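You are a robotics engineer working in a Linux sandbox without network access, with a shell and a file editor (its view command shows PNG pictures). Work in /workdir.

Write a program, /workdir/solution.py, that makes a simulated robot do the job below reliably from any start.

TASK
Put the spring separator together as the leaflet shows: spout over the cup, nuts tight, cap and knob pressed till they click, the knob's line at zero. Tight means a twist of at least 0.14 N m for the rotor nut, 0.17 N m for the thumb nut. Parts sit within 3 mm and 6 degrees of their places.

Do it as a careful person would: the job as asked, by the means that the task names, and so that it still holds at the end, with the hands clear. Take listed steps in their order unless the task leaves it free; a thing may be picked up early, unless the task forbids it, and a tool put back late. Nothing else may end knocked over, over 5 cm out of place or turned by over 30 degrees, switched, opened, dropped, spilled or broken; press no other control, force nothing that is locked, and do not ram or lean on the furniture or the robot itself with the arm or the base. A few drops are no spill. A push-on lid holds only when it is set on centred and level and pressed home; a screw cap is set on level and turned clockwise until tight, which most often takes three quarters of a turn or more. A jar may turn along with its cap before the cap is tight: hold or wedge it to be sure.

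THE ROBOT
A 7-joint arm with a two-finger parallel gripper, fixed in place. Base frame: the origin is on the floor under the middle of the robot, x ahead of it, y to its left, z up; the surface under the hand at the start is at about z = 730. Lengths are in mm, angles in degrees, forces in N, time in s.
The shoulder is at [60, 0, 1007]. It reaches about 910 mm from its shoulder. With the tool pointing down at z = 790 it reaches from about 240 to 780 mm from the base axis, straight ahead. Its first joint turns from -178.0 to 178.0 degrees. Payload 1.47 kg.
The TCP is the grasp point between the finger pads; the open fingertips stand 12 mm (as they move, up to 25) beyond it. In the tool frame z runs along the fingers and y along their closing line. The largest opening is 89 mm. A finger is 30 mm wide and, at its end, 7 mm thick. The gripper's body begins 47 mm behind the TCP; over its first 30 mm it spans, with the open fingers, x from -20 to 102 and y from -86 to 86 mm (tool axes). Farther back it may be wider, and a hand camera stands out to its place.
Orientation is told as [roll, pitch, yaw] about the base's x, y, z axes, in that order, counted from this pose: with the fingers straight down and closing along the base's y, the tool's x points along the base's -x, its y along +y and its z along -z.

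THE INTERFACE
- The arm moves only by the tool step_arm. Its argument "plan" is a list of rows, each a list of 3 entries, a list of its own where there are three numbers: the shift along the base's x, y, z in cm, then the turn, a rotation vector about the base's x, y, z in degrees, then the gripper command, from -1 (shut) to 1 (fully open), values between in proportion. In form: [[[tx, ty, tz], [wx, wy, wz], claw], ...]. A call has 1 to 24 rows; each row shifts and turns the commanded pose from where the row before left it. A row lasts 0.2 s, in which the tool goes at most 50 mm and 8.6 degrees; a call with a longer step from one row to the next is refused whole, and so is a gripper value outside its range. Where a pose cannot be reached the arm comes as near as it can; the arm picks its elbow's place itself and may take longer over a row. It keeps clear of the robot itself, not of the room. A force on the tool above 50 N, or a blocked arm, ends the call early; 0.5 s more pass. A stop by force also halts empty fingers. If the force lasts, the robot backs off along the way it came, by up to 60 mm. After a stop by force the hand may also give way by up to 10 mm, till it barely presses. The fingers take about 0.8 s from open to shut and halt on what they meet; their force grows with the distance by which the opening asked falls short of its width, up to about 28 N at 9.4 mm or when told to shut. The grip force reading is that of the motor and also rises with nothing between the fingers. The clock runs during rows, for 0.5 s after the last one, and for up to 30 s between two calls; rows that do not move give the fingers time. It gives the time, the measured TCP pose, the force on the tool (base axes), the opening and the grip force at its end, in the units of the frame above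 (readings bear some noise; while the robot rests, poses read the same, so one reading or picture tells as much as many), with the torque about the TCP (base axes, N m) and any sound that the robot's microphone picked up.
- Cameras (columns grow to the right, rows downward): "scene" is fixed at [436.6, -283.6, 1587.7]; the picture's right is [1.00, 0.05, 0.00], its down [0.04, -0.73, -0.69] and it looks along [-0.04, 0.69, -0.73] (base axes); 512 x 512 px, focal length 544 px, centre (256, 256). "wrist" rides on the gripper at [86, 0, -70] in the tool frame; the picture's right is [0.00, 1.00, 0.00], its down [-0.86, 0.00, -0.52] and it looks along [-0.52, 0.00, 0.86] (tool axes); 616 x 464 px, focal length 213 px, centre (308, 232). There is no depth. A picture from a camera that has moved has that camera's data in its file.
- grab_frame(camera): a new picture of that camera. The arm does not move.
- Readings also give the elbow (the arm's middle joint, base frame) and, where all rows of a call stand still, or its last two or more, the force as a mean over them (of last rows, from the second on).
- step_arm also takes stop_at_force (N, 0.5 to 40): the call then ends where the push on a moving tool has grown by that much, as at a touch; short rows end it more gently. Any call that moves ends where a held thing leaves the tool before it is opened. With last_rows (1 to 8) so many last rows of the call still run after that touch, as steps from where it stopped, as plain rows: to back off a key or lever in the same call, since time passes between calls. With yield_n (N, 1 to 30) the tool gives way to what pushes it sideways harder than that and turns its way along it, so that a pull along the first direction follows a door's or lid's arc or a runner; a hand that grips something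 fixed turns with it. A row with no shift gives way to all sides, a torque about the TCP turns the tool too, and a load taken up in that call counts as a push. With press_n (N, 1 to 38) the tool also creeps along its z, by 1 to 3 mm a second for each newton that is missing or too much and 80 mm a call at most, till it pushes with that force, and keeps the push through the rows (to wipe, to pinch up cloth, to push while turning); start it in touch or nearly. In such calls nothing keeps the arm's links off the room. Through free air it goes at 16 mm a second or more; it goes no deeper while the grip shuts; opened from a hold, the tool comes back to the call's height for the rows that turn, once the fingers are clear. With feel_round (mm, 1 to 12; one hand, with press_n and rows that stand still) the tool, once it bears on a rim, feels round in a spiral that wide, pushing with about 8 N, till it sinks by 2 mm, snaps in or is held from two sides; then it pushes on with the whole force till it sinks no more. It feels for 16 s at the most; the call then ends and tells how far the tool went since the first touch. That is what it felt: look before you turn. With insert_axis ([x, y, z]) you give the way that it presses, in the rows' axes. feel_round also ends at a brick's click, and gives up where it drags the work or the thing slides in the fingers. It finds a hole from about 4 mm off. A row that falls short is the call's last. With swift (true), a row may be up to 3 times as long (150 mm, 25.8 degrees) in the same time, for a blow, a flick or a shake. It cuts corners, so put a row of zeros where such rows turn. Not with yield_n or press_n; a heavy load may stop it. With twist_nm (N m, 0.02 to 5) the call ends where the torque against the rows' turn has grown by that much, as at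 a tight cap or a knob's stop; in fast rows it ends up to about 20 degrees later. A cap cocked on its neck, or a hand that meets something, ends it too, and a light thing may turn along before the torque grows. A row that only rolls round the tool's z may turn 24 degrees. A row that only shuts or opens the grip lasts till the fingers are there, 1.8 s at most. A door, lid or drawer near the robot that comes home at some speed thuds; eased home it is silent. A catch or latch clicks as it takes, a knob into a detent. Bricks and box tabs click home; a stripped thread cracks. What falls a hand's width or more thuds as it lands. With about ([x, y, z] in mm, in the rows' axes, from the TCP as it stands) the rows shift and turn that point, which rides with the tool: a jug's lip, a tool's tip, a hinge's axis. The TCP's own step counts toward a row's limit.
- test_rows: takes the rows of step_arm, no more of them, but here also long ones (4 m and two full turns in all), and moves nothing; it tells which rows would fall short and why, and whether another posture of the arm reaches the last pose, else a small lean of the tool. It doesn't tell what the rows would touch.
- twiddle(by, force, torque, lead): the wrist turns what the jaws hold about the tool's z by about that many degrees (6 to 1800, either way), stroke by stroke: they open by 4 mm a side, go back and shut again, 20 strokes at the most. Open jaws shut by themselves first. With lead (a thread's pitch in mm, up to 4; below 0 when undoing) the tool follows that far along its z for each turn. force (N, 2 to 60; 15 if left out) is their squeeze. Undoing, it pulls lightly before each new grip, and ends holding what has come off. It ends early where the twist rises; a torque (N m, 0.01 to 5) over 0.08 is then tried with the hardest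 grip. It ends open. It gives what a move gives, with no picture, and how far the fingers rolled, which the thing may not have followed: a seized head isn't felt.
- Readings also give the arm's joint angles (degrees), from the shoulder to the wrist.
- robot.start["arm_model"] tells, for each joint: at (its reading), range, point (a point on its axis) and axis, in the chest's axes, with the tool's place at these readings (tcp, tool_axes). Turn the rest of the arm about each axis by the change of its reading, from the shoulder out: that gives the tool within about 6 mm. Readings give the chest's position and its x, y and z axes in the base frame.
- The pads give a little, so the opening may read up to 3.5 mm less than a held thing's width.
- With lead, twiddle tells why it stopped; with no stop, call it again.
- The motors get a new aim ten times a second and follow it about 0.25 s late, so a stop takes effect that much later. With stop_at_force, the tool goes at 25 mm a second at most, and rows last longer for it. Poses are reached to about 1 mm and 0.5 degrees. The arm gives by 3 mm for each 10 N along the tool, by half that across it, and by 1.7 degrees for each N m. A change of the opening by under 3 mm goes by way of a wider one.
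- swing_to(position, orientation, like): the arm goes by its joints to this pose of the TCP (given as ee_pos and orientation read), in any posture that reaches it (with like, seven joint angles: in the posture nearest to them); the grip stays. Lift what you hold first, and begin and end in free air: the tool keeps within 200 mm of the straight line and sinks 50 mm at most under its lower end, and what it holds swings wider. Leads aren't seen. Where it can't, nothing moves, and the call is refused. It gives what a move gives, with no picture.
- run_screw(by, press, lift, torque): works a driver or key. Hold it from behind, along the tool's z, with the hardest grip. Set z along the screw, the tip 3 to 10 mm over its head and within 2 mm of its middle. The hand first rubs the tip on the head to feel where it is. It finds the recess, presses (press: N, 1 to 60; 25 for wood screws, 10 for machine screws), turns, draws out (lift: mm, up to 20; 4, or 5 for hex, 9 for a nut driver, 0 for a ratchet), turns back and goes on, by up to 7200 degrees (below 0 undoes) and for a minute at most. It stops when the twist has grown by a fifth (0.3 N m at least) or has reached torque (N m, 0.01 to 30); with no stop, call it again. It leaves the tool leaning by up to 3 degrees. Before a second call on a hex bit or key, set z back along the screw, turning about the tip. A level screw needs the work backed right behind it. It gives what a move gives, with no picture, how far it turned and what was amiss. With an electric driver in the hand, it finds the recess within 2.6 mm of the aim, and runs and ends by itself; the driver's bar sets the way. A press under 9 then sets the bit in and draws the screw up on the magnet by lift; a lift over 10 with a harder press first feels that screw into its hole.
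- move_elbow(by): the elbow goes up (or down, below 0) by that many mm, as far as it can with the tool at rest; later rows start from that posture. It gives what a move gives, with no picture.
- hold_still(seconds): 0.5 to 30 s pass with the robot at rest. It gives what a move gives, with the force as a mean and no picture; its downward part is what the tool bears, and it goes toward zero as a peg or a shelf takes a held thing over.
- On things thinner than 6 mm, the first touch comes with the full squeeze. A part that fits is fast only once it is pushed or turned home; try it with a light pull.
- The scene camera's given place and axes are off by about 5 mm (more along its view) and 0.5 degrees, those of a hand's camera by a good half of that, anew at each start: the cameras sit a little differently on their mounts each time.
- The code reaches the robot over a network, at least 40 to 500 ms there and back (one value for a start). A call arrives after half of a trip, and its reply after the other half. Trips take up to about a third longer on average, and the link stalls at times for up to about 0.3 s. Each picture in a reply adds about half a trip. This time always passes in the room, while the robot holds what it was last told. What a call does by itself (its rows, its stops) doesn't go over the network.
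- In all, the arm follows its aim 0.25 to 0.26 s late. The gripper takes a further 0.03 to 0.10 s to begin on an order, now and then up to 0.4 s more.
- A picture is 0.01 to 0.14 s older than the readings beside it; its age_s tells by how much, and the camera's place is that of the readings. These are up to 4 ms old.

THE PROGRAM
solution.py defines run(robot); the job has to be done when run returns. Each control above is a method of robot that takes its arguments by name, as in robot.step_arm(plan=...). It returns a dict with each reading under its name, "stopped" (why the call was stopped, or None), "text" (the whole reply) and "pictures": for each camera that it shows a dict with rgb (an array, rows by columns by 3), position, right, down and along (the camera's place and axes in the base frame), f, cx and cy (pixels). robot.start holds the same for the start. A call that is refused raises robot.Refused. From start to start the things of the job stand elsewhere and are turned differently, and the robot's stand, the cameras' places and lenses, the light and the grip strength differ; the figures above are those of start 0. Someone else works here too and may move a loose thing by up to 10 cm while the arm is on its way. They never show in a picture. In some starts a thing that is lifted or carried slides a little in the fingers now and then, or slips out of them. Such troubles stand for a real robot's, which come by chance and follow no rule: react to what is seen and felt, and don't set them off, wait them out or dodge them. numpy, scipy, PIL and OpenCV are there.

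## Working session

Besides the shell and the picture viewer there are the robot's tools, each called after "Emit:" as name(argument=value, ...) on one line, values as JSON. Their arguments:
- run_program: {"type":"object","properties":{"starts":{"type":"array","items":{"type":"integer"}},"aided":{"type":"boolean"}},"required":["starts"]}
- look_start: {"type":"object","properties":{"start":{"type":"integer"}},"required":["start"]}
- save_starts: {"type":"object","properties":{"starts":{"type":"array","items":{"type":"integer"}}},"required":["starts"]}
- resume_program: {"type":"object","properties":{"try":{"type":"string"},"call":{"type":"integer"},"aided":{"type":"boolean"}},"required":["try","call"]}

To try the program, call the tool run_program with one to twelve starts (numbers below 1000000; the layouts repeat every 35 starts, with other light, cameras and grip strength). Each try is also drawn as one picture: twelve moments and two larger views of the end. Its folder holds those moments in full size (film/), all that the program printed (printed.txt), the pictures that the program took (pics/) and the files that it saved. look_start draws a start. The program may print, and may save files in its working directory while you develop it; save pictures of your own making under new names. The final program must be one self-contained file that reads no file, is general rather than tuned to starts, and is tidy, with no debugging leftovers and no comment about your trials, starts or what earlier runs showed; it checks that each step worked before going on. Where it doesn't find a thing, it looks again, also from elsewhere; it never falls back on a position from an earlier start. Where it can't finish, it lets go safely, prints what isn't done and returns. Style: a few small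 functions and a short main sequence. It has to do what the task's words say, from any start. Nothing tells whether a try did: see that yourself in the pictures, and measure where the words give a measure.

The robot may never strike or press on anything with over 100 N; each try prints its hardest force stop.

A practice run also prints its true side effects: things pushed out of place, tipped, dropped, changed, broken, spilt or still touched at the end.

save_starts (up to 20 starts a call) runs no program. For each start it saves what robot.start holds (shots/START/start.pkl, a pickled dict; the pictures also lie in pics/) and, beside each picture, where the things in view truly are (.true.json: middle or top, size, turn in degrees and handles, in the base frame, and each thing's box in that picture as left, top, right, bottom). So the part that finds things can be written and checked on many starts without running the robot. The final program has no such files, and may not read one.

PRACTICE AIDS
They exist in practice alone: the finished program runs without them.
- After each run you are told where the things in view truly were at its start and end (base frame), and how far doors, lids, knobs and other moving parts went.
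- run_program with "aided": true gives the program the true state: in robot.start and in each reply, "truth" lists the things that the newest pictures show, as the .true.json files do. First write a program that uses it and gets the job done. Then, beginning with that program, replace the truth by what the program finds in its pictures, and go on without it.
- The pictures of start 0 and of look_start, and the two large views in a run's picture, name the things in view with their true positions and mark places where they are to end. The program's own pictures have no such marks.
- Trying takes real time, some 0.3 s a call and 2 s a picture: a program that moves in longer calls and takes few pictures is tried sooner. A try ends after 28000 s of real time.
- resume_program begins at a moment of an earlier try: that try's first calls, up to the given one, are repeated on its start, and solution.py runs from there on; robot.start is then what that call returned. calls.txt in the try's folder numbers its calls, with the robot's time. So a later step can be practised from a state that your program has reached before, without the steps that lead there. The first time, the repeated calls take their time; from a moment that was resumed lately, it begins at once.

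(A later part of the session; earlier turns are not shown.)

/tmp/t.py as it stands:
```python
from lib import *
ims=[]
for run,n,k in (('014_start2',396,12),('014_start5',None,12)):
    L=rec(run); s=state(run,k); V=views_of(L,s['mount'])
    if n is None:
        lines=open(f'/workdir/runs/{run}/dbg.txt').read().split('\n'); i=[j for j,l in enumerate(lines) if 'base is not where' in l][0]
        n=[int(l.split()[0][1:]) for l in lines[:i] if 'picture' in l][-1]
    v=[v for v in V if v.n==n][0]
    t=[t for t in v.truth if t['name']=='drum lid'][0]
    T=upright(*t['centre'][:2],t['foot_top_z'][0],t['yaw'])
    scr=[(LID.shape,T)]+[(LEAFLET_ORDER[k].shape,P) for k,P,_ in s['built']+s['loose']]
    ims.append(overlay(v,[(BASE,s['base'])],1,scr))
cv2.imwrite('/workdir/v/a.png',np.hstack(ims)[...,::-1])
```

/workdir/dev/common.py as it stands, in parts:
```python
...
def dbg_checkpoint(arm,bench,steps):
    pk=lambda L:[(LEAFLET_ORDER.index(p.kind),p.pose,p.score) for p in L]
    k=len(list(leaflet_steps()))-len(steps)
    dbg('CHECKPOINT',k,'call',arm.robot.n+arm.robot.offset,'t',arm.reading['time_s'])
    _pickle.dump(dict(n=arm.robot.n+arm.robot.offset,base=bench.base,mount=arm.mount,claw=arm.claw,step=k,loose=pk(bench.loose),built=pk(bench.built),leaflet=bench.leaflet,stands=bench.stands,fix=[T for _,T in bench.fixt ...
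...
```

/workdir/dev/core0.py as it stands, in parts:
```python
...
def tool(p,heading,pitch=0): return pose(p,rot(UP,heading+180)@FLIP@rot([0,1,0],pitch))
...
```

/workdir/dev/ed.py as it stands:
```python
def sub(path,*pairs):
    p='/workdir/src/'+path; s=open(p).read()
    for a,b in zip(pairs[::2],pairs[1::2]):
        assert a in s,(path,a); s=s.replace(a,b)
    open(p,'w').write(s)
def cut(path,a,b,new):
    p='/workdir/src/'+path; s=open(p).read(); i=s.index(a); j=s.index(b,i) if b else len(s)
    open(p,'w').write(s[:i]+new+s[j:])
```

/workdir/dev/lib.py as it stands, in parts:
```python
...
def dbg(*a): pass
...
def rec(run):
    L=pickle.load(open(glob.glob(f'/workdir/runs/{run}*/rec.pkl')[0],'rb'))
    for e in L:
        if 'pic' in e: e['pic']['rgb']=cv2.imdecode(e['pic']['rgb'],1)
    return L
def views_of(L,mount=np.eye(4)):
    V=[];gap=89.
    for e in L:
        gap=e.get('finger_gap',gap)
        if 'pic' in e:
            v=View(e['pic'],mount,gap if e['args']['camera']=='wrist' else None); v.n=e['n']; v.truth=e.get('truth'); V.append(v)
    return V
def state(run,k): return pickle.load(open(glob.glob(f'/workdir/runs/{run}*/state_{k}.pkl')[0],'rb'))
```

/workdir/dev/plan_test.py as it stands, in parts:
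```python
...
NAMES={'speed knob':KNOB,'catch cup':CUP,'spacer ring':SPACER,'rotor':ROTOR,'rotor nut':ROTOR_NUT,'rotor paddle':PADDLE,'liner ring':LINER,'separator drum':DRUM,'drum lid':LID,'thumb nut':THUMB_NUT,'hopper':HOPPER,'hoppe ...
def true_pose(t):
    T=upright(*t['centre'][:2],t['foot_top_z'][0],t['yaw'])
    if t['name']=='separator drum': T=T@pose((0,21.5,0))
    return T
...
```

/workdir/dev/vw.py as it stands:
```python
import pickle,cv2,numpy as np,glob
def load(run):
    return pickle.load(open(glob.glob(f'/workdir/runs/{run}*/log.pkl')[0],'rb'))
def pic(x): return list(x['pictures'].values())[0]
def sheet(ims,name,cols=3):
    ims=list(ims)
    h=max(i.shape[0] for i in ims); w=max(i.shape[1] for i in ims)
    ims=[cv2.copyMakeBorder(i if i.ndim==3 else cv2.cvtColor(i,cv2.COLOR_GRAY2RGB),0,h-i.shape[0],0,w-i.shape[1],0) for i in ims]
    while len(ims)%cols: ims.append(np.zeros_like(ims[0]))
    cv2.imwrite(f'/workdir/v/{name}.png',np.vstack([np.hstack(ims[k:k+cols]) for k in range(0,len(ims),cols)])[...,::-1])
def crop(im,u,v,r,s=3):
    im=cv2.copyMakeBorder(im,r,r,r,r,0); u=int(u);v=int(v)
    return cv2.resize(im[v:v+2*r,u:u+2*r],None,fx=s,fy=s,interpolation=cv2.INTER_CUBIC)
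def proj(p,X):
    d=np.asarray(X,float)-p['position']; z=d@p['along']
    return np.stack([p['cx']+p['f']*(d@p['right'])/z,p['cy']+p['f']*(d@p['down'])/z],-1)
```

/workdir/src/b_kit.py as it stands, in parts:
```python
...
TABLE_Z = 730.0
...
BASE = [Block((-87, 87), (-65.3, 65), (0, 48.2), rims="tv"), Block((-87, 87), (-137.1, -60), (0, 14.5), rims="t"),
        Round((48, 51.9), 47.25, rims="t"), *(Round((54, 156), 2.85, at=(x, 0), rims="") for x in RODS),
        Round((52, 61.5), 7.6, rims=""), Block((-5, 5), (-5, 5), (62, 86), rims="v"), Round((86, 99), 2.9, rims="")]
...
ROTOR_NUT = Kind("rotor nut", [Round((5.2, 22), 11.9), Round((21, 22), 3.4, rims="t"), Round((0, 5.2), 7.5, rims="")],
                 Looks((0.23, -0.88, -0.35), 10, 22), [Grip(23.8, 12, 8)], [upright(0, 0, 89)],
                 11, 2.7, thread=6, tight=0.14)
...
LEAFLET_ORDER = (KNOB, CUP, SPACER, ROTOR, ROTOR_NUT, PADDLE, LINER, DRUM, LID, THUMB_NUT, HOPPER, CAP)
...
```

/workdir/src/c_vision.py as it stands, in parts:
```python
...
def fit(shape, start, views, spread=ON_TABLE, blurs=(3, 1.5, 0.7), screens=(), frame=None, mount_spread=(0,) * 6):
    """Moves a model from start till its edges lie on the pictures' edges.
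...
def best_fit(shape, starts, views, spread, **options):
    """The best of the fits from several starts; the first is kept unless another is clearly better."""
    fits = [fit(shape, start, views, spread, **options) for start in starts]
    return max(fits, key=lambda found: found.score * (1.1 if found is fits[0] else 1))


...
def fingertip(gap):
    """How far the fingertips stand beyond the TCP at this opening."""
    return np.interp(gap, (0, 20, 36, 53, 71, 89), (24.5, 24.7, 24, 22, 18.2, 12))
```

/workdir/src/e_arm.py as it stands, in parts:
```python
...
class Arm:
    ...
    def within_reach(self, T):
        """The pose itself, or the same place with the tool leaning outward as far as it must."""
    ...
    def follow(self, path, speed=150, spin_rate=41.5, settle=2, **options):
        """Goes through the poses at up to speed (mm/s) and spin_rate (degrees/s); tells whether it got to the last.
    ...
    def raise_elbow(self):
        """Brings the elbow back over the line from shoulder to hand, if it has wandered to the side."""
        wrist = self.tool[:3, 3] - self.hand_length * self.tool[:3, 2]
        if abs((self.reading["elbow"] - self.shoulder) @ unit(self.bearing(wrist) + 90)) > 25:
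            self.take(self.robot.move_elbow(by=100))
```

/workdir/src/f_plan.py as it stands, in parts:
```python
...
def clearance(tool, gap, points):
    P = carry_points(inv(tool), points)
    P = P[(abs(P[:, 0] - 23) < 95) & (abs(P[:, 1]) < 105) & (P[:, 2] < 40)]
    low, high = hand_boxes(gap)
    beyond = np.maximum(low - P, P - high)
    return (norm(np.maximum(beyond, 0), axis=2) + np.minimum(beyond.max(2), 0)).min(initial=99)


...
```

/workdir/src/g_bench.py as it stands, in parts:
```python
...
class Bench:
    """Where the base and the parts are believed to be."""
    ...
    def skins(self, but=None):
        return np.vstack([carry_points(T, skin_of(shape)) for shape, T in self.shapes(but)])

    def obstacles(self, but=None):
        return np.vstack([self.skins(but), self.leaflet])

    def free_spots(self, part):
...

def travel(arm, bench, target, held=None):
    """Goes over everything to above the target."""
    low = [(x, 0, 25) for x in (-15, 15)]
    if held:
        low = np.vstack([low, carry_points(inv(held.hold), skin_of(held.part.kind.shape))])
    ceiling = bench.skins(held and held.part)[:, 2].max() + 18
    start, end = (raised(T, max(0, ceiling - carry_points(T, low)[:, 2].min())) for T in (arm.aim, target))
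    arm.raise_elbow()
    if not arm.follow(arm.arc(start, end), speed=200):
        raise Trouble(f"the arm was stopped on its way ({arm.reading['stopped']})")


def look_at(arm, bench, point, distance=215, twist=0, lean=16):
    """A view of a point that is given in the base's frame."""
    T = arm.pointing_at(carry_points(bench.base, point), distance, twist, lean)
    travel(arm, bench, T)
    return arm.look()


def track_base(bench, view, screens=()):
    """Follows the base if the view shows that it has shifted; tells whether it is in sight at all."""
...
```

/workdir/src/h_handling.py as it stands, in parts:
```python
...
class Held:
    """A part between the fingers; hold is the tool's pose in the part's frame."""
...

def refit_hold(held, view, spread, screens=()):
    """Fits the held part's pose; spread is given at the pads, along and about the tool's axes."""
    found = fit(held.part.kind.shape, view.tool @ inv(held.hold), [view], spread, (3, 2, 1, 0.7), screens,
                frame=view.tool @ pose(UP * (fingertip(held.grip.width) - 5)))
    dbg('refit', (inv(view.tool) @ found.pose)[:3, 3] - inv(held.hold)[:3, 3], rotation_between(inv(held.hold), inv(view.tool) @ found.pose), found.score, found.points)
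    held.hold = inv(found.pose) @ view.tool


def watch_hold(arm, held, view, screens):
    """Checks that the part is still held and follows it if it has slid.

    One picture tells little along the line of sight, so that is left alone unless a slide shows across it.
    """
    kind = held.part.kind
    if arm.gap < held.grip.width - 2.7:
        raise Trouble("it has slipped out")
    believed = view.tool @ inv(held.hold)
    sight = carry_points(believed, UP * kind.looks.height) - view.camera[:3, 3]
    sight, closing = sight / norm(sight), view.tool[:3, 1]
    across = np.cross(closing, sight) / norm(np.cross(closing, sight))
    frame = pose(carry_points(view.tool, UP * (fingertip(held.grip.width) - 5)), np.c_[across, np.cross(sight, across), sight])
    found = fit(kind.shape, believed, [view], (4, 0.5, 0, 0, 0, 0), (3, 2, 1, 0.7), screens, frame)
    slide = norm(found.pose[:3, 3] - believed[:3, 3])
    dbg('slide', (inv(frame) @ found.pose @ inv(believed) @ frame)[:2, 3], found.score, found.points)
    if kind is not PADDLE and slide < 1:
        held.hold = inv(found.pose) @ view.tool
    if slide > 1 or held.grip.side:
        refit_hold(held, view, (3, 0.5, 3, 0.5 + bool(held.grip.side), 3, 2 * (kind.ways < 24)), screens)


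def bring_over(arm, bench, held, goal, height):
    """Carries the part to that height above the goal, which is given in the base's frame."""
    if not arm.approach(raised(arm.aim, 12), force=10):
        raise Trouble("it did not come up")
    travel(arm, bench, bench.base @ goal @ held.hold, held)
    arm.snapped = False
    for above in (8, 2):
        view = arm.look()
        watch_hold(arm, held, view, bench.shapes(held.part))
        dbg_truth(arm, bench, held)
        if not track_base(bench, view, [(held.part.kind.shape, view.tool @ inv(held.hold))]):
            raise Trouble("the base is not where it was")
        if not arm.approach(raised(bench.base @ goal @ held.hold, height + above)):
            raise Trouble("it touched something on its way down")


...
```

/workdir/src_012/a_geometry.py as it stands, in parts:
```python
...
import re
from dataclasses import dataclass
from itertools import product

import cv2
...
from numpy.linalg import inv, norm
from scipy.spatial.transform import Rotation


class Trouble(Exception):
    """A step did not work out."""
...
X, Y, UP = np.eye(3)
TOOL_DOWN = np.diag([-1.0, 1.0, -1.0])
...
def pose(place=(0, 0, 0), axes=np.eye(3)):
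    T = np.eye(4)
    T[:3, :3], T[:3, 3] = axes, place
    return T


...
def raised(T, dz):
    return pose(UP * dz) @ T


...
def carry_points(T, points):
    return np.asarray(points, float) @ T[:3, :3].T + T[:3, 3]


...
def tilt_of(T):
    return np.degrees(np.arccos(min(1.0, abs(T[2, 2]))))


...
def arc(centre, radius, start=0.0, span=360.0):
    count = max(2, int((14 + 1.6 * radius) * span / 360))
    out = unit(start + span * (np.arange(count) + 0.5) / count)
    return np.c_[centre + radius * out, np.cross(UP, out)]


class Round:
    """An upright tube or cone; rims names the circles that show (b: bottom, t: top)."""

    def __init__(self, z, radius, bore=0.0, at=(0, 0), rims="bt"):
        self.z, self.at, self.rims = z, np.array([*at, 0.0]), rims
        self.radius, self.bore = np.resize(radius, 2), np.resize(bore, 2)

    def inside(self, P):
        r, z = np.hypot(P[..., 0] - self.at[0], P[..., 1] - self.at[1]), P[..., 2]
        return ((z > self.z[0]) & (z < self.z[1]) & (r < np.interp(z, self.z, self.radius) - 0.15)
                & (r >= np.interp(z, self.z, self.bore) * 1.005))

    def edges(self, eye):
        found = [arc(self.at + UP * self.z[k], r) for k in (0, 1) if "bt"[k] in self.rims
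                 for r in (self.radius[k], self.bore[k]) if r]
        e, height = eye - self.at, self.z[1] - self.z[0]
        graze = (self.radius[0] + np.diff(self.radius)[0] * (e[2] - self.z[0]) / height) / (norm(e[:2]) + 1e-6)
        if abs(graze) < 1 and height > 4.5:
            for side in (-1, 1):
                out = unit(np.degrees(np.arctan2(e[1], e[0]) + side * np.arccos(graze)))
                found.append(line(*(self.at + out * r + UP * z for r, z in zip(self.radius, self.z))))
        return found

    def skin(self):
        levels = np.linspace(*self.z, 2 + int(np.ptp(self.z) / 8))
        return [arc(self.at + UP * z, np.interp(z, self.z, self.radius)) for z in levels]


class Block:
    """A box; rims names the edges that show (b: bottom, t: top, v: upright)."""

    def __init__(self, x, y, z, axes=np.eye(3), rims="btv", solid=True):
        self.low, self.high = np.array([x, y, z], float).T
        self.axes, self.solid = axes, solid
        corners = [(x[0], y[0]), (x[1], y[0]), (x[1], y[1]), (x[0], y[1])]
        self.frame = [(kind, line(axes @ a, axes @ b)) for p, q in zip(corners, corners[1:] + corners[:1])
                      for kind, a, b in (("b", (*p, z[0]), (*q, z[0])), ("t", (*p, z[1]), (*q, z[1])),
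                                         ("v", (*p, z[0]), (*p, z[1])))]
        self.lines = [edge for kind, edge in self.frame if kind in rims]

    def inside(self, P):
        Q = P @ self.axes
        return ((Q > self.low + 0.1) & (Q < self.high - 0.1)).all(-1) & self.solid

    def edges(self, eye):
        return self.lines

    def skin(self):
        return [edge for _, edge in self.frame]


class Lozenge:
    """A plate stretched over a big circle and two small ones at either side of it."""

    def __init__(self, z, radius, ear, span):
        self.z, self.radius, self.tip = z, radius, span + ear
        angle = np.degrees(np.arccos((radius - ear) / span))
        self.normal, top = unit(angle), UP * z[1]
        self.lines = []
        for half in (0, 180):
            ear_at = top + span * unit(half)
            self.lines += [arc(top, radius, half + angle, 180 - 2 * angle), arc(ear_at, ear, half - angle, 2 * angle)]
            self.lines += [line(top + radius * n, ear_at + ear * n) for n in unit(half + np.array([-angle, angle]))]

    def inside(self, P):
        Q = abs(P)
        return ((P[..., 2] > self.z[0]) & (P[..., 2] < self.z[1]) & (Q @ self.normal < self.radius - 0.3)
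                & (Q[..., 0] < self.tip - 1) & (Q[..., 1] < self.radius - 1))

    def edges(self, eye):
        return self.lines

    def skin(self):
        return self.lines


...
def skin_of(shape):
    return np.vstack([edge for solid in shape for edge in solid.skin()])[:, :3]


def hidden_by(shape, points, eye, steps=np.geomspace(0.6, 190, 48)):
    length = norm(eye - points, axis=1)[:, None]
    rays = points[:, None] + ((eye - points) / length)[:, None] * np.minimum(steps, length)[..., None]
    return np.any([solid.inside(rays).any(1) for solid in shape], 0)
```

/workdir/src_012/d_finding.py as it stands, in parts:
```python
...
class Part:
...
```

View /workdir/v/a.png

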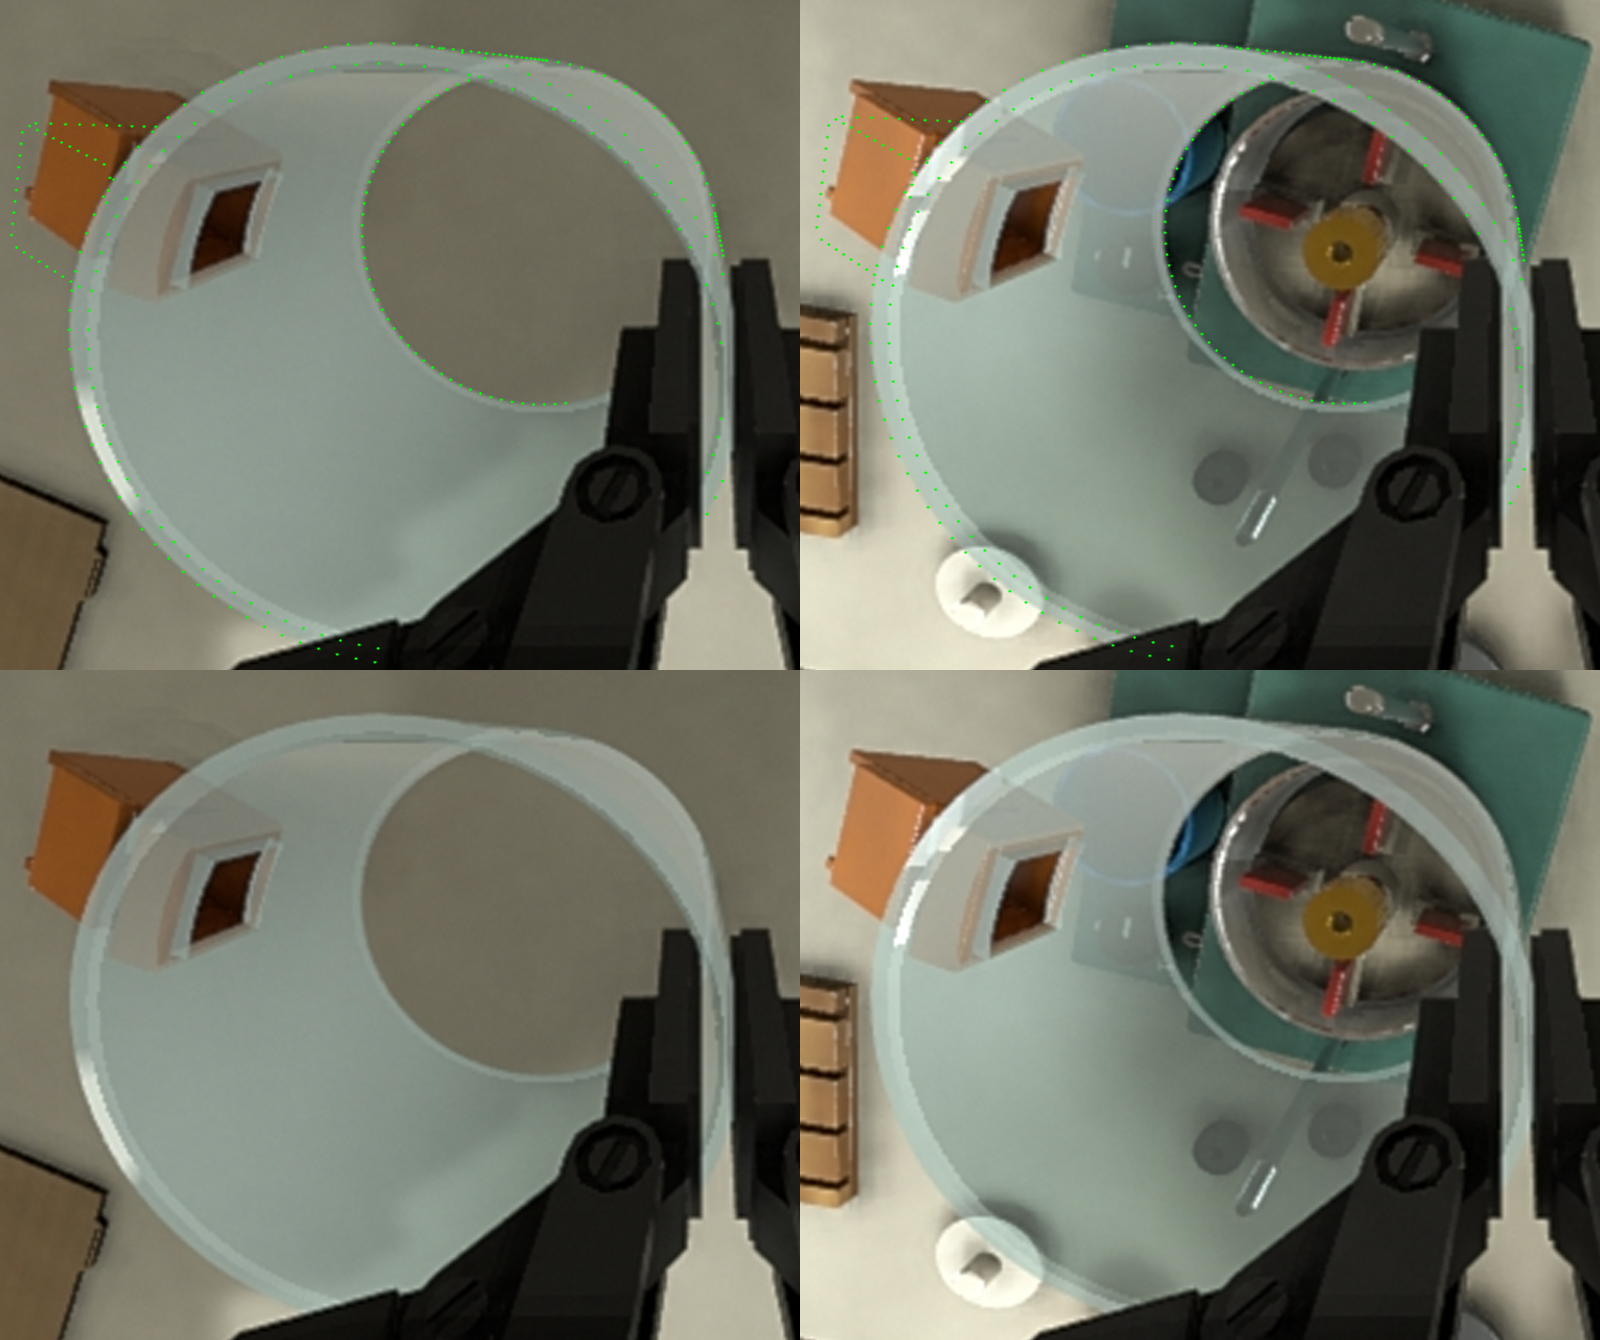

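```bash
cd /workdir/dev; cat > /workdir/dev/py <<'EOF'
#!/bin/bash
cd /workdir/dev; PYTHONPATH=/workdir/dev:$PYTHONPATH exec python3 "$@"
EOF
chmod +x py; ./py /tmp/t.py
```

```text
(no output)
```

View /workdir/v/a.png

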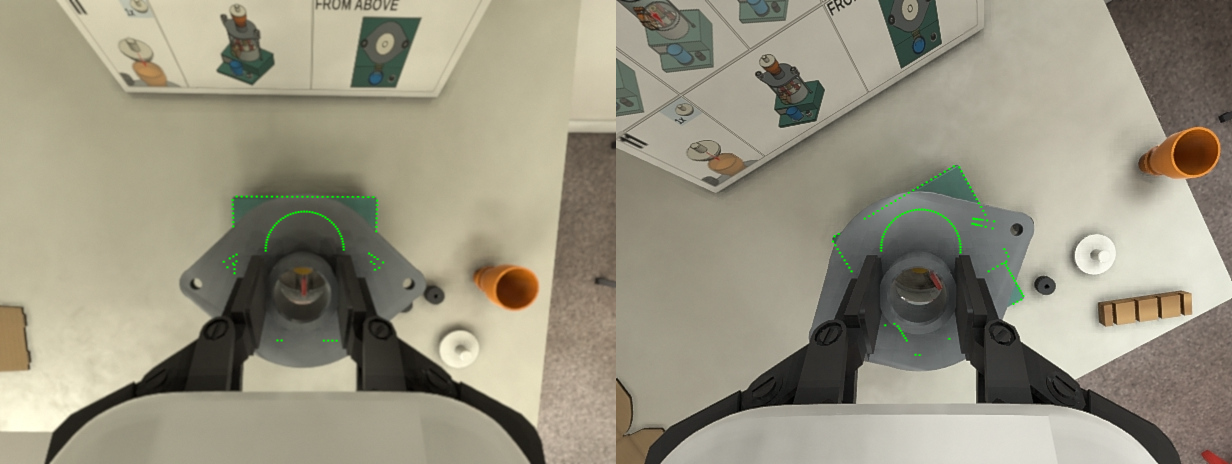

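```bash
cd /workdir/dev; cat > /tmp/t.py <<'EOF'
from lib import *
run='014_start11'; L=rec(run); s=state(run,14); V=views_of(L,s['mount'])
b=Bench(s['base']); un=lambda L:[Part(LEAFLET_ORDER[k],T,d) for k,T,d in L]
b.built=un(s['built']); b.loose=un(s['loose']); b.leaflet=s['leaflet']
e=[e for e in L if e['n']==454][0]; print(e['text'])
T=pose(e['ee_pos'],Rotation.from_euler('xyz',e['orientation'],degrees=True).as_matrix()@TOOL_DOWN)
O=b.obstacles(b.loose[-1] if 0 else None); O=O[O[:,2]>770]
for dz in (20,10,0,-5,-10,-30,-50,-69):
    U=raised(T,dz); c=np.array([clearance(U,36.9,O[i:i+1]) for i in range(len(O))]); k=c.argmin()
    print(dz,round(c[k],1),carry_points(inv(U),O[k]).round(1),carry_points(inv(b.base),O[k]).round(1))
v=[v for v in V if v.n==453][0]; w=[v for v in V if v.n==496][0]
cv2.imwrite('/workdir/v/a.png',np.hstack([v.image,w.image]).astype(np.uint8)[...,::-1])
EOF
./py /tmp/t.py; ls ../runs/014_start11/film; grep -n "^45[2-5]" ../runs/014_start11/calls.txt | cut -c1-200
```

```text
time_s: 917.8
ee_pos: [668.0, 462.0, 831.2]
orientation: [0.0, 16.8, -105.0]
contact_force: [-0.2, -0.2, 0.9]
wrist_torque: [0.05, 0.06, 0.03]
finger_gap: 36.9
grasp_force: 0.1
joint angles: [27.3, 64.2, 16.7, 46.1, -4.5, 58.0, -40.0]
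elbow: [309.6, 145.0, 1088.7]
joints allow a turn about the tool's z of: [230.0, -140.0]
chest position: [0.0, -0.0, 1007.0]
chest axes: [[1.0, 0.0, 0.0], [0.0, 1.0, 0.0], [0.0, 0.0, 1.0]]
stopped in row 24: the force on the tool changed by as much as was asked; the commanded pose now lies on the row's line, as far along as the tool got
20 11.1 [  3.8 -73.1 -35.2] [ 70.8   0.5 156. ]
10 8.3 [ -1.9 -67.3 -34.3] [ 78.4  -1.1 143.5]
0 0.9 [  6.8 -65.3 -42.1] [ 77.1   5.2 143.5]
-5 0.9 [  8.3 -65.3 -46.9] [ 77.1   5.2 143.5]
-10 0.9 [  9.7 -65.3 -51.7] [ 77.1   5.2 143.5]
-30 1.0 [ 15.5 -65.3 -70.8] [ 77.1   5.2 143.5]
-50 8.3 [ 21.3 -65.3 -90. ] [ 77.1   5.2 143.5]
-69 8.5 [  7.8 -73.  -45. ] [70.5  1.4 77.5]
00_0s.png
01_42s.png
02_102s.png
03_153s.png
04_220s.png
05_313s.png
06_435s.png
07_608s.png
08_840s.png
09_984s.png
10_1151s.png
11_1341s.png
452:452 911.9 s step_arm
453:453 912.0 s grab_frame
454:454 917.8 s step_arm
455:455 918.8 s step_arm
```

View /workdir/v/a.png

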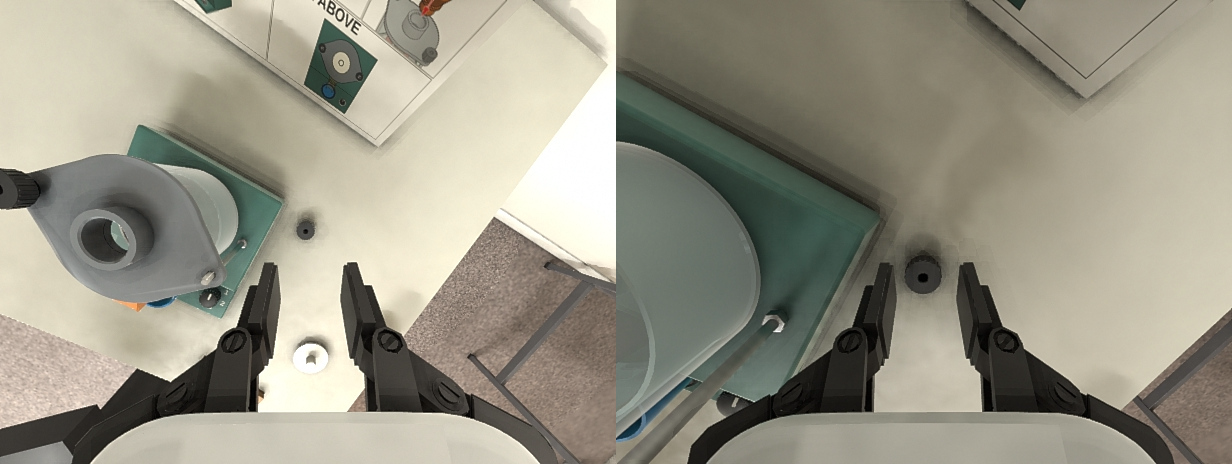

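```bash
cd /workdir; cp -r src src_014; cat dev/seat_test.py dev/plan_test.py dev/det3.py dev/data.py; cat runs/014_start0/pics/*.true.json 2>/dev/null | head -5; ls runs/014_start0/pics | head; dev/py -c "
from lib import *
L=rec('014_start3'); V=views_of(L)
for t in V[-1].truth:
    if 'knob' in t['name']: print(t)
for v in V:
    for t in v.truth or []:
        if 'knob' in t['name']: print(v.n,t['centre'],t['tilt'],t['yaw'],t['foot_top_z'])
" | tail -8
```

```text
# offline: seated check and sighting on recorded views
from plan_test import *
import lib,re
for run in sys.argv[1:]:
    L=rec(run); ks=sorted(int(re.findall(r'_(\d+)\.pkl',f)[0]) for f in glob.glob(f'/workdir/runs/{run}/state_*.pkl'))
    todo=[(k,s) for k in LEAFLET_ORDER for s in k.seats]
    V={v.n:v for v in views_of(L,state(run,0)['mount'])}
    for k in ks[1:]:
        s=state(run,k); b=Bench(s['base']); b.built=[Part(kk,b.base@se,.5) for kk,se in todo[:k]]
        b.loose=[Part(LEAFLET_ORDER[kk],T,d) for kk,T,d in s['loose']]
        p=b.built[-1]; v=V[s['n']]; out=[]
        for dz in (0,-4,-7):
            q=Part(p.kind,raised(p.pose,dz),.5); b.built[-1]=q
            f=fit_at_seat(b,q,[v]); off=inv(q.pose)@f.pose
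            out.append(f"{'OK ' if sits_right(q,f) else 'bad'} {off[:3,3].round(1)} t{tilt_of(off):.1f} y{yaw_of(off):.1f} s{f.score:.2f} n{f.points}" if dz==0 else f"{'OK!' if sits_right(q,f) else 'bad'} z{off[2,3]:.1f}")
        print(run[4:],p.kind.name,' | '.join(out))
from lib import *
import time
from types import SimpleNamespace as NS
NAMES={'speed knob':KNOB,'catch cup':CUP,'spacer ring':SPACER,'rotor':ROTOR,'rotor nut':ROTOR_NUT,'rotor paddle':PADDLE,'liner ring':LINER,'separator drum':DRUM,'drum lid':LID,'thumb nut':THUMB_NUT,'hopper':HOPPER,'hopper cap':CAP}
def true_pose(t):
    T=upright(*t['centre'][:2],t['foot_top_z'][0],t['yaw'])
    if t['name']=='separator drum': T=T@pose((0,21.5,0))
    return T
if __name__=='__main__':
  B=pickle.load(open('bases.pkl','rb'))
  for i in map(int,sys.argv[1:]):
    s=pickle.load(open(f'/workdir/shots/{i}/start.pkl','rb')); arm=Arm(NS(start=s))
    bench=Bench(B[i]); bench.loose=[Part(NAMES[t['name']],true_pose(t),1) for t in truth(i) if t['name'] in NAMES]
    bench.leaflet=carry_points(B[i]@upright(0,150,0),LEAFLET); bench.stands=[p.pose[:2,3] for p in bench.loose]
    out=[]; t0=time.time(); n=len(bench.loose)
    for kind in LEAFLET_ORDER:
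        for part,seat in zip([p for p in bench.loose if p.kind is kind],kind.seats):
            obs=bench.obstacles(part)
            m=plan_move(arm,part,[B[i]@seat],obs,kind.ways)
            if m is None: out.append(f'{kind.name}:NONE')
            else:
                g=m.grip; c=(clearance(part.pose@m.hold,g.width+g.spare,obs),clearance(m.goal@m.hold,g.width+g.spare,obs))
                sl=min(arm.slack(raised(m.goal@m.hold,kind.sink)),arm.slack(raised(part.pose@m.hold,15)))
                if tilt_of(m.hold)>9 or min(c)<4 or sl<4: out.append(f"{kind.name[:7]}:{tilt_of(m.hold):.0f}"+(f"/c{c[0]:.0f},{c[1]:.0f}" if min(c)<4 else '')+(f"/s{sl:.0f}" if sl<4 else ''))
            part.pose=B[i]@seat; bench.loose.remove(part); bench.built.append(part)
    print(i,n,' '.join(out),round(time.time()-t0),flush=True)
from data import *
import lib
wanted=[k for k in LEAFLET_ORDER for s in k.seats]
for i in map(int,sys.argv[1:]):
    B,V,P=survey_data(i); t=time.time(); log=[]
    lib.dbg=lambda *a: log.append(a)
    C=Chart(V,B); parts=find_parts(C,wanted); t1=time.time()-t
    s=''
    for p in parts:
        k,T=min([(k,T) for k,T in P if k is p.kind],key=lambda e:apart(e[1],p.pose))
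        s+=f" {k.name[:5]}:{apart(T,p.pose):.1f}"+(f"/{wrap(yaw_of(p.pose)-yaw_of(T),360/k.ways):.0f}" if k.ways<24 else '')
    L=C.leaflet()
    print(i,len(parts),s,'\n    ',' '.join(f'{a[3]:.2f}' for a in log),'leaf',np.round(carry_points(inv(B),L[[0,-28]])[:,:2]).tolist() if len(L) else None,round(t1),round(time.time()-t))
from plan_test import *
BASES=pickle.load(open('/workdir/dev/bases.pkl','rb'))
STARTS=(2,11,30,5,16,19,21,26,12,25,31,34)
def survey_data(i):
    L=pickle.load(open(f'/workdir/runs/007_start{i}/rec.pkl','rb'))
    for e in L:
        if 'pic' in e: e['pic']['rgb']=cv2.imdecode(e['pic']['rgb'],1)
    B,mount=pickle.load(open(f'/workdir/runs/007_start{i}/calib.pkl','rb')); B[2,3]=730
    return B,views_of(L,mount),[(NAMES[t['name']],true_pose(t)) for t in truth(i) if t['name'] in NAMES]
000_scene.json
000_scene.png
000_wrist.json
000_wrist.png
004_wrist.json
004_wrist.png
008_wrist.json
008_wrist.png
011_wrist.json
011_wrist.png
186 [482.0, 212.0, 758.0] 90 11.0 [743.0, 774.0]
189 [482.0, 212.0, 758.0] 90 11.0 [743.0, 774.0]
192 [482.0, 212.0, 758.0] 90 11.0 [743.0, 774.0]
195 [482.0, 212.0, 758.0] 90 11.0 [743.0, 774.0]
197 [482.0, 212.0, 758.0] 90 11.0 [743.0, 774.0]
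200 [482.0, 212.0, 758.0] 90 11.0 [743.0, 774.0]
203 [482.0, 212.0, 758.0] 90 11.0 [743.0, 774.0]
207 [482.0, 212.0, 758.0] 90 11.0 [743.0, 774.0]
```

```bash
cd /workdir/dev; cat > /tmp/ed2.py <<'EOF'
from ed import *
sub('a_geometry.py',
'from dataclasses import dataclass\n','from dataclasses import dataclass\nfrom functools import cached_property\n',
'from scipy.spatial.transform import Rotation\n','from scipy.spatial.distance import cdist\nfrom scipy.spatial.transform import Rotation\n',
'''class Round:
''','''class Solid:
    @cached_property
    def bounds(self):
        points = skin_of([self])
        return np.array([points.min(0) - 0.3, points.max(0) + 0.3])


class Round(Solid):
''','class Block:','class Block(Solid):','class Lozenge:','class Lozenge(Solid):',
'''    def skin(self):
        return self.lines
''','''    def skin(self):
        return self.lines + [edge - (0, 0, np.ptp(self.z), 0, 0, 0) for edge in self.lines]
''')
cut('a_geometry.py','def hidden_by(',None,'''def hidden_by(shape, points, eye):
    """Which points the shape hides from the eye; a ray is tried where it crosses a solid's bounds."""
    length = norm(eye - points, axis=1)
    rays, hidden = (eye - points) / length[:, None] + 1e-9, np.zeros(len(points), bool)
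    for solid in shape:
        cuts = (solid.bounds[:, None] - points) / rays
        near, far = np.maximum(cuts.min(0).max(1), 0.6), np.minimum(cuts.max(0).min(1), length)
        hit = far > near
        if hit.any():
            along = near[hit, None] + (far - near)[hit, None] * np.linspace(0, 1, 32) ** 1.6
            hidden[hit] |= solid.inside(points[hit, None] + along[..., None] * rays[hit, None]).any(1)
    return hidden


''')
sub('g_bench.py','''        return np.vstack([self.skins(but), self.leaflet])
''','''        """Points to keep clear of; as the hand comes from above, everything counts down to the table."""
        tops = self.skins(but)
        tops = tops[np.argsort(-tops[:, 2])]
        tops = tops[np.unique((tops[:, :2] / 2).round(), axis=0, return_index=True)[1]]
        return np.vstack([self.leaflet, *(tops[tops[:, 2] - drop > TABLE_Z] - UP * drop for drop in range(0, 220, 14))])
''')
cut('g_bench.py','def travel(','def look_at(','''def go_along(arm, path, speed):
    arm.raise_elbow()
    if not arm.follow(path, speed):
        raise Trouble(f"the arm was stopped on its way ({arm.reading['stopped']})")


def travel(arm, bench, target):
    """Takes the empty hand over everything to above the target."""
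    ceiling = bench.skins()[:, 2].max() + 18
    ends = (raised(T, max(0, ceiling - carry_points(T, [(-15, 0, 25), (15, 0, 25)])[:, 2].min())) for T in (arm.aim, target))
    go_along(arm, arm.arc(*ends), speed=200)


def passing_height(T, held, obstacles):
    """The height at which the tool, with what it holds, passes clear over everything round this pose."""
    skin = carry_points(T @ inv(held.hold), skin_of(held.part.kind.shape))
    beneath = obstacles[cdist(obstacles[:, :2], skin[::3, :2]).min(1) < 25]
    rise = beneath[:, 2].max(initial=TABLE_Z) + 18 - skin[:, 2].min()
    return T[2, 3] + next((dz for dz in rise + np.arange(0, 200, 6)
                           if clearance(raised(T, dz), held.grip.width, obstacles) > 14), rise + 200)


def carry(arm, bench, held, target):
    """Takes a held part to the target or above it, no higher over things than it must be."""
    path, obstacles = arm.arc(arm.aim, target), bench.obstacles(held.part)
    heights = [arm.aim[2, 3], *(passing_height(T, held, obstacles) for T in path), target[2, 3]]
    go_along(arm, [arm.within_reach(raised(T, max(heights[k:k + 3]) - T[2, 3])) for k, T in enumerate(path)], speed=100)


''')
sub('h_handling.py','''    travel(arm, bench, bench.base @ goal @ held.hold, held)
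''','''    carry(arm, bench, held, raised(bench.base @ goal @ held.hold, height + 20))
''',
'''def refit_hold(held, view, spread, screens=()):
    """Fits the held part's pose; spread is given at the pads, along and about the tool's axes."""
    found = fit(held.part.kind.shape, view.tool @ inv(held.hold), [view], spread, (3, 2, 1, 0.7), screens,
                frame=view.tool @ pose(UP * (fingertip(held.grip.width) - 5)))
''','''def refit_hold(held, view, spread, screens=(), drops=(0,)):
    """Fits the held part's pose; spread is given at the pads, along and about the tool's axes."""
    starts = [raised(view.tool @ inv(held.hold), -drop) for drop in drops]
    found = best_fit(held.part.kind.shape, starts, [view], spread, blurs=(3, 2, 1, 0.7), screens=screens,
                     frame=view.tool @ pose(UP * (fingertip(held.grip.width) - 5)))
''',
'''        refit_hold(held, view, (3, 0.5, 3, 0.5 + bool(held.grip.side), 3, 2 * (kind.ways < 24)), screens)
''','''        refit_hold(held, view, (3, 0.5, 3, 0.5 + bool(held.grip.side), 3, 2 * (kind.ways < 24)), screens,
                   drops=np.arange(0, kind.looks.height - held.grip.low - 2, 5))
''')
EOF
./py /tmp/ed2.py; cat > hold_test.py <<'EOF'
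# offline: in-hand tracking on recorded carries, against truth
from plan_test import *
import lib,re
for run in sys.argv[2:]:
    L=rec(run); s0=state(run,0); V={v.n:v for v in views_of(L,s0['mount'])}; E={e['n']:e for e in L}
    lines=open(f'/workdir/runs/{run}/dbg.txt').read().split('\n'); k=0; held=None; out=[]
    for i,l in enumerate(lines):
        w=l.split()
        if l.startswith('CHECKPOINT'): k=int(w[1])
        if l.startswith('PLAN'): kind=[x for x in LEAFLET_ORDER if l[5:].replace('tighten ','').startswith(x.name+' ')][-1]; kind=ROTOR_NUT if 'rotor nut' in l else kind; side=float(w[-4]) if 'tighten' not in l else 0; held=None; fresh=False
        if l.startswith('gap'): fresh=True
        if 'picture' in l and l.startswith('   #') and k>=0 and 'kind' in dir() and re.search(sys.argv[1],kind.name):
            v=V[int(w[0][1:])]; c=[t for t in v.truth if NAMES.get(t['name']) is kind]
            if not c: continue
            t=min(c,key=lambda t:norm(np.array(t['centre'])-v.tool[:3,3])); T=true_pose(t)
            if fresh:
                fresh=False; g=[g for g in kind.grips if g.side==side][0]; held=Held(Part(kind,T,.5),g,inv(T)@v.tool); out.append('\n  '+kind.name)
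            elif held and lines[i+1].startswith('slide'):
                s=state(run,k); scr=[(BASE,s['base'])]+[(LEAFLET_ORDER[j].shape,P) for j,P,_ in s['built']]
                log=[]; lib.dbg=lambda *a: log.append(a); t0=time.time()
                watch_hold(NS(gap=g.width),held,v,scr); P=v.tool@inv(held.hold)
                b=Bench(s['base']); b.built=[Part(LEAFLET_ORDER[j],Q,.5) for j,Q,_ in s['built']]; track_base(b,v,[(kind.shape,P)])
                out.append(f"{(T[:3,3]-P[:3,3]).round(1)} t{t['tilt']}/{tilt_of(P):.0f} s{log[-2][-2]:.2f} base {log[-1][1].round(1)} {log[-1][3]:.2f}/{log[-1][4]} |")
    print(run,' '.join(out))
EOF
./py hold_test.py 'drum|liner|lid' 014_start4 014_start2 014_start5 014_start11 014_start7 014_start6 014_start8
```

```text
014_start4 
  liner [ 1.5 -0.8 -1.5] t1/2 s0.43 base [-0.4 -0.1] 0.50/289 | [ 0.7 -0.9 -1.1] t0/0 s0.46 base [-0.4 -0.1] 0.49/238 | 
  drum [-0.1 -2.8 -3.7] t2/2 s0.46 base [-0.4 -0.3] 0.54/154 | [ 1.6 -1.7 -4.6] t3/3 s0.44 base [-0.2 -0.1] 0.56/138 | [-2.4 -1.6 -5.7] t4/4 s0.30 base [-0.8  0.4] 0.44/26 | [ 1.  -0.7 -1.8] t1/1 s0.33 base [-0.8 -0.5] 0.44/22 | 
  drum 
  drum [-0.4 -1.3 -1. ] t0/0 s0.40 base [-0.1 -0. ] 0.55/147 | [-0.9 -1.6 -1.4] t0/0 s0.49 base [0.1 0.3] 0.52/108 | 
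  lid [ 0.7 -0.5 -0.5] t0/0 s0.39 base [-0.5  0.1] 0.41/86 | [ 0.4 -1.5 -0.2] t0/0 s0.39 base [-0.8  0.2] 0.42/88 |
014_start2 
  liner [-0.  -1.2 -3.5] t2/1 s0.33 base [-0.5 -0.1] 0.38/287 | [-0.9 -0.4 -1.4] t1/1 s0.35 base [-0.5 -0.1] 0.37/247 | 
  drum [ 0.5 -3.3 -7.9] t4/4 s0.38 base [0.2 0.1] 0.37/203 | [ 0.7 -0.8 -1.1] t0/0 s0.43 base [-0.1  0. ] 0.32/168 | 
  lid [-0.6 -0.6  0.4] t0/0 s0.34 base [-0.3 -0. ] 0.47/26 | [-0.3 -0.3 -1.1] t1/1 s0.34 base [0.1 0.7] 0.35/118 | [-0.2 -0.4 -0. ] t0/0 s0.35 base [-0.8  1.8] 0.14/31 | 
  lid [-0.  -0.5  0.1] t0/0 s0.34 base [-0.5 -0.1] 0.49/26 | [-0.6 -0.1 -1.4] t1/1 s0.35 base [0.8 0.5] 0.35/121 | [-0.3 -0.2 -0.2] t0/0 s0.35 base [-1.   1.3] 0.13/32 | 
  lid [-0.1 -0.3  0.3] t0/0 s0.36 base [-0.1 -0.1] 0.51/26 | [-0.5 -0.4 -1.1] t1/1 s0.35 base [0.5 0.3] 0.35/117 | [-0.4 -0.6  0.3] t0/0 s0.33 base [-1.3 -2.7] 0.16/30 | 
  lid [-0.1 -0.4 -0.3] t0/0 s0.33 base [0.  0.5] 0.48/25 | [-0.5  0.4  0.5] t0/0 s0.35 base [1.5 0.7] 0.42/52 | [-0.  -0.6  0.2] t0/0 s0.35 base [-0.5  0.9] 0.07/25 | 
  lid [-0.3  0.3 -0.3] t0/0 s0.34 base [0.  0.4] 0.48/25 | [-0.2  0.3 -0.3] t0/0 s0.34 base [1.1 0.7] 0.39/53 | [-1.1 -0.5  0.2] t0/0 s0.34 base [-0.8 -3.4] 0.10/24 |Traceback (most recent call last):
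  File "/workdir/dev/hold_test.py", line 21, in <module>
    watch_hold(NS(gap=g.width),held,v,scr); P=v.tool@inv(held.hold)
    ~~~~~~~~~~^^^^^^^^^^^^^^^^^^^^^^^^^^^^
  File "<string>", line 1030, in watch_hold
  File "<string>", line 1005, in refit_hold
  File "<string>", line 437, in best_fit
ValueError: max() iterable argument is empty
```

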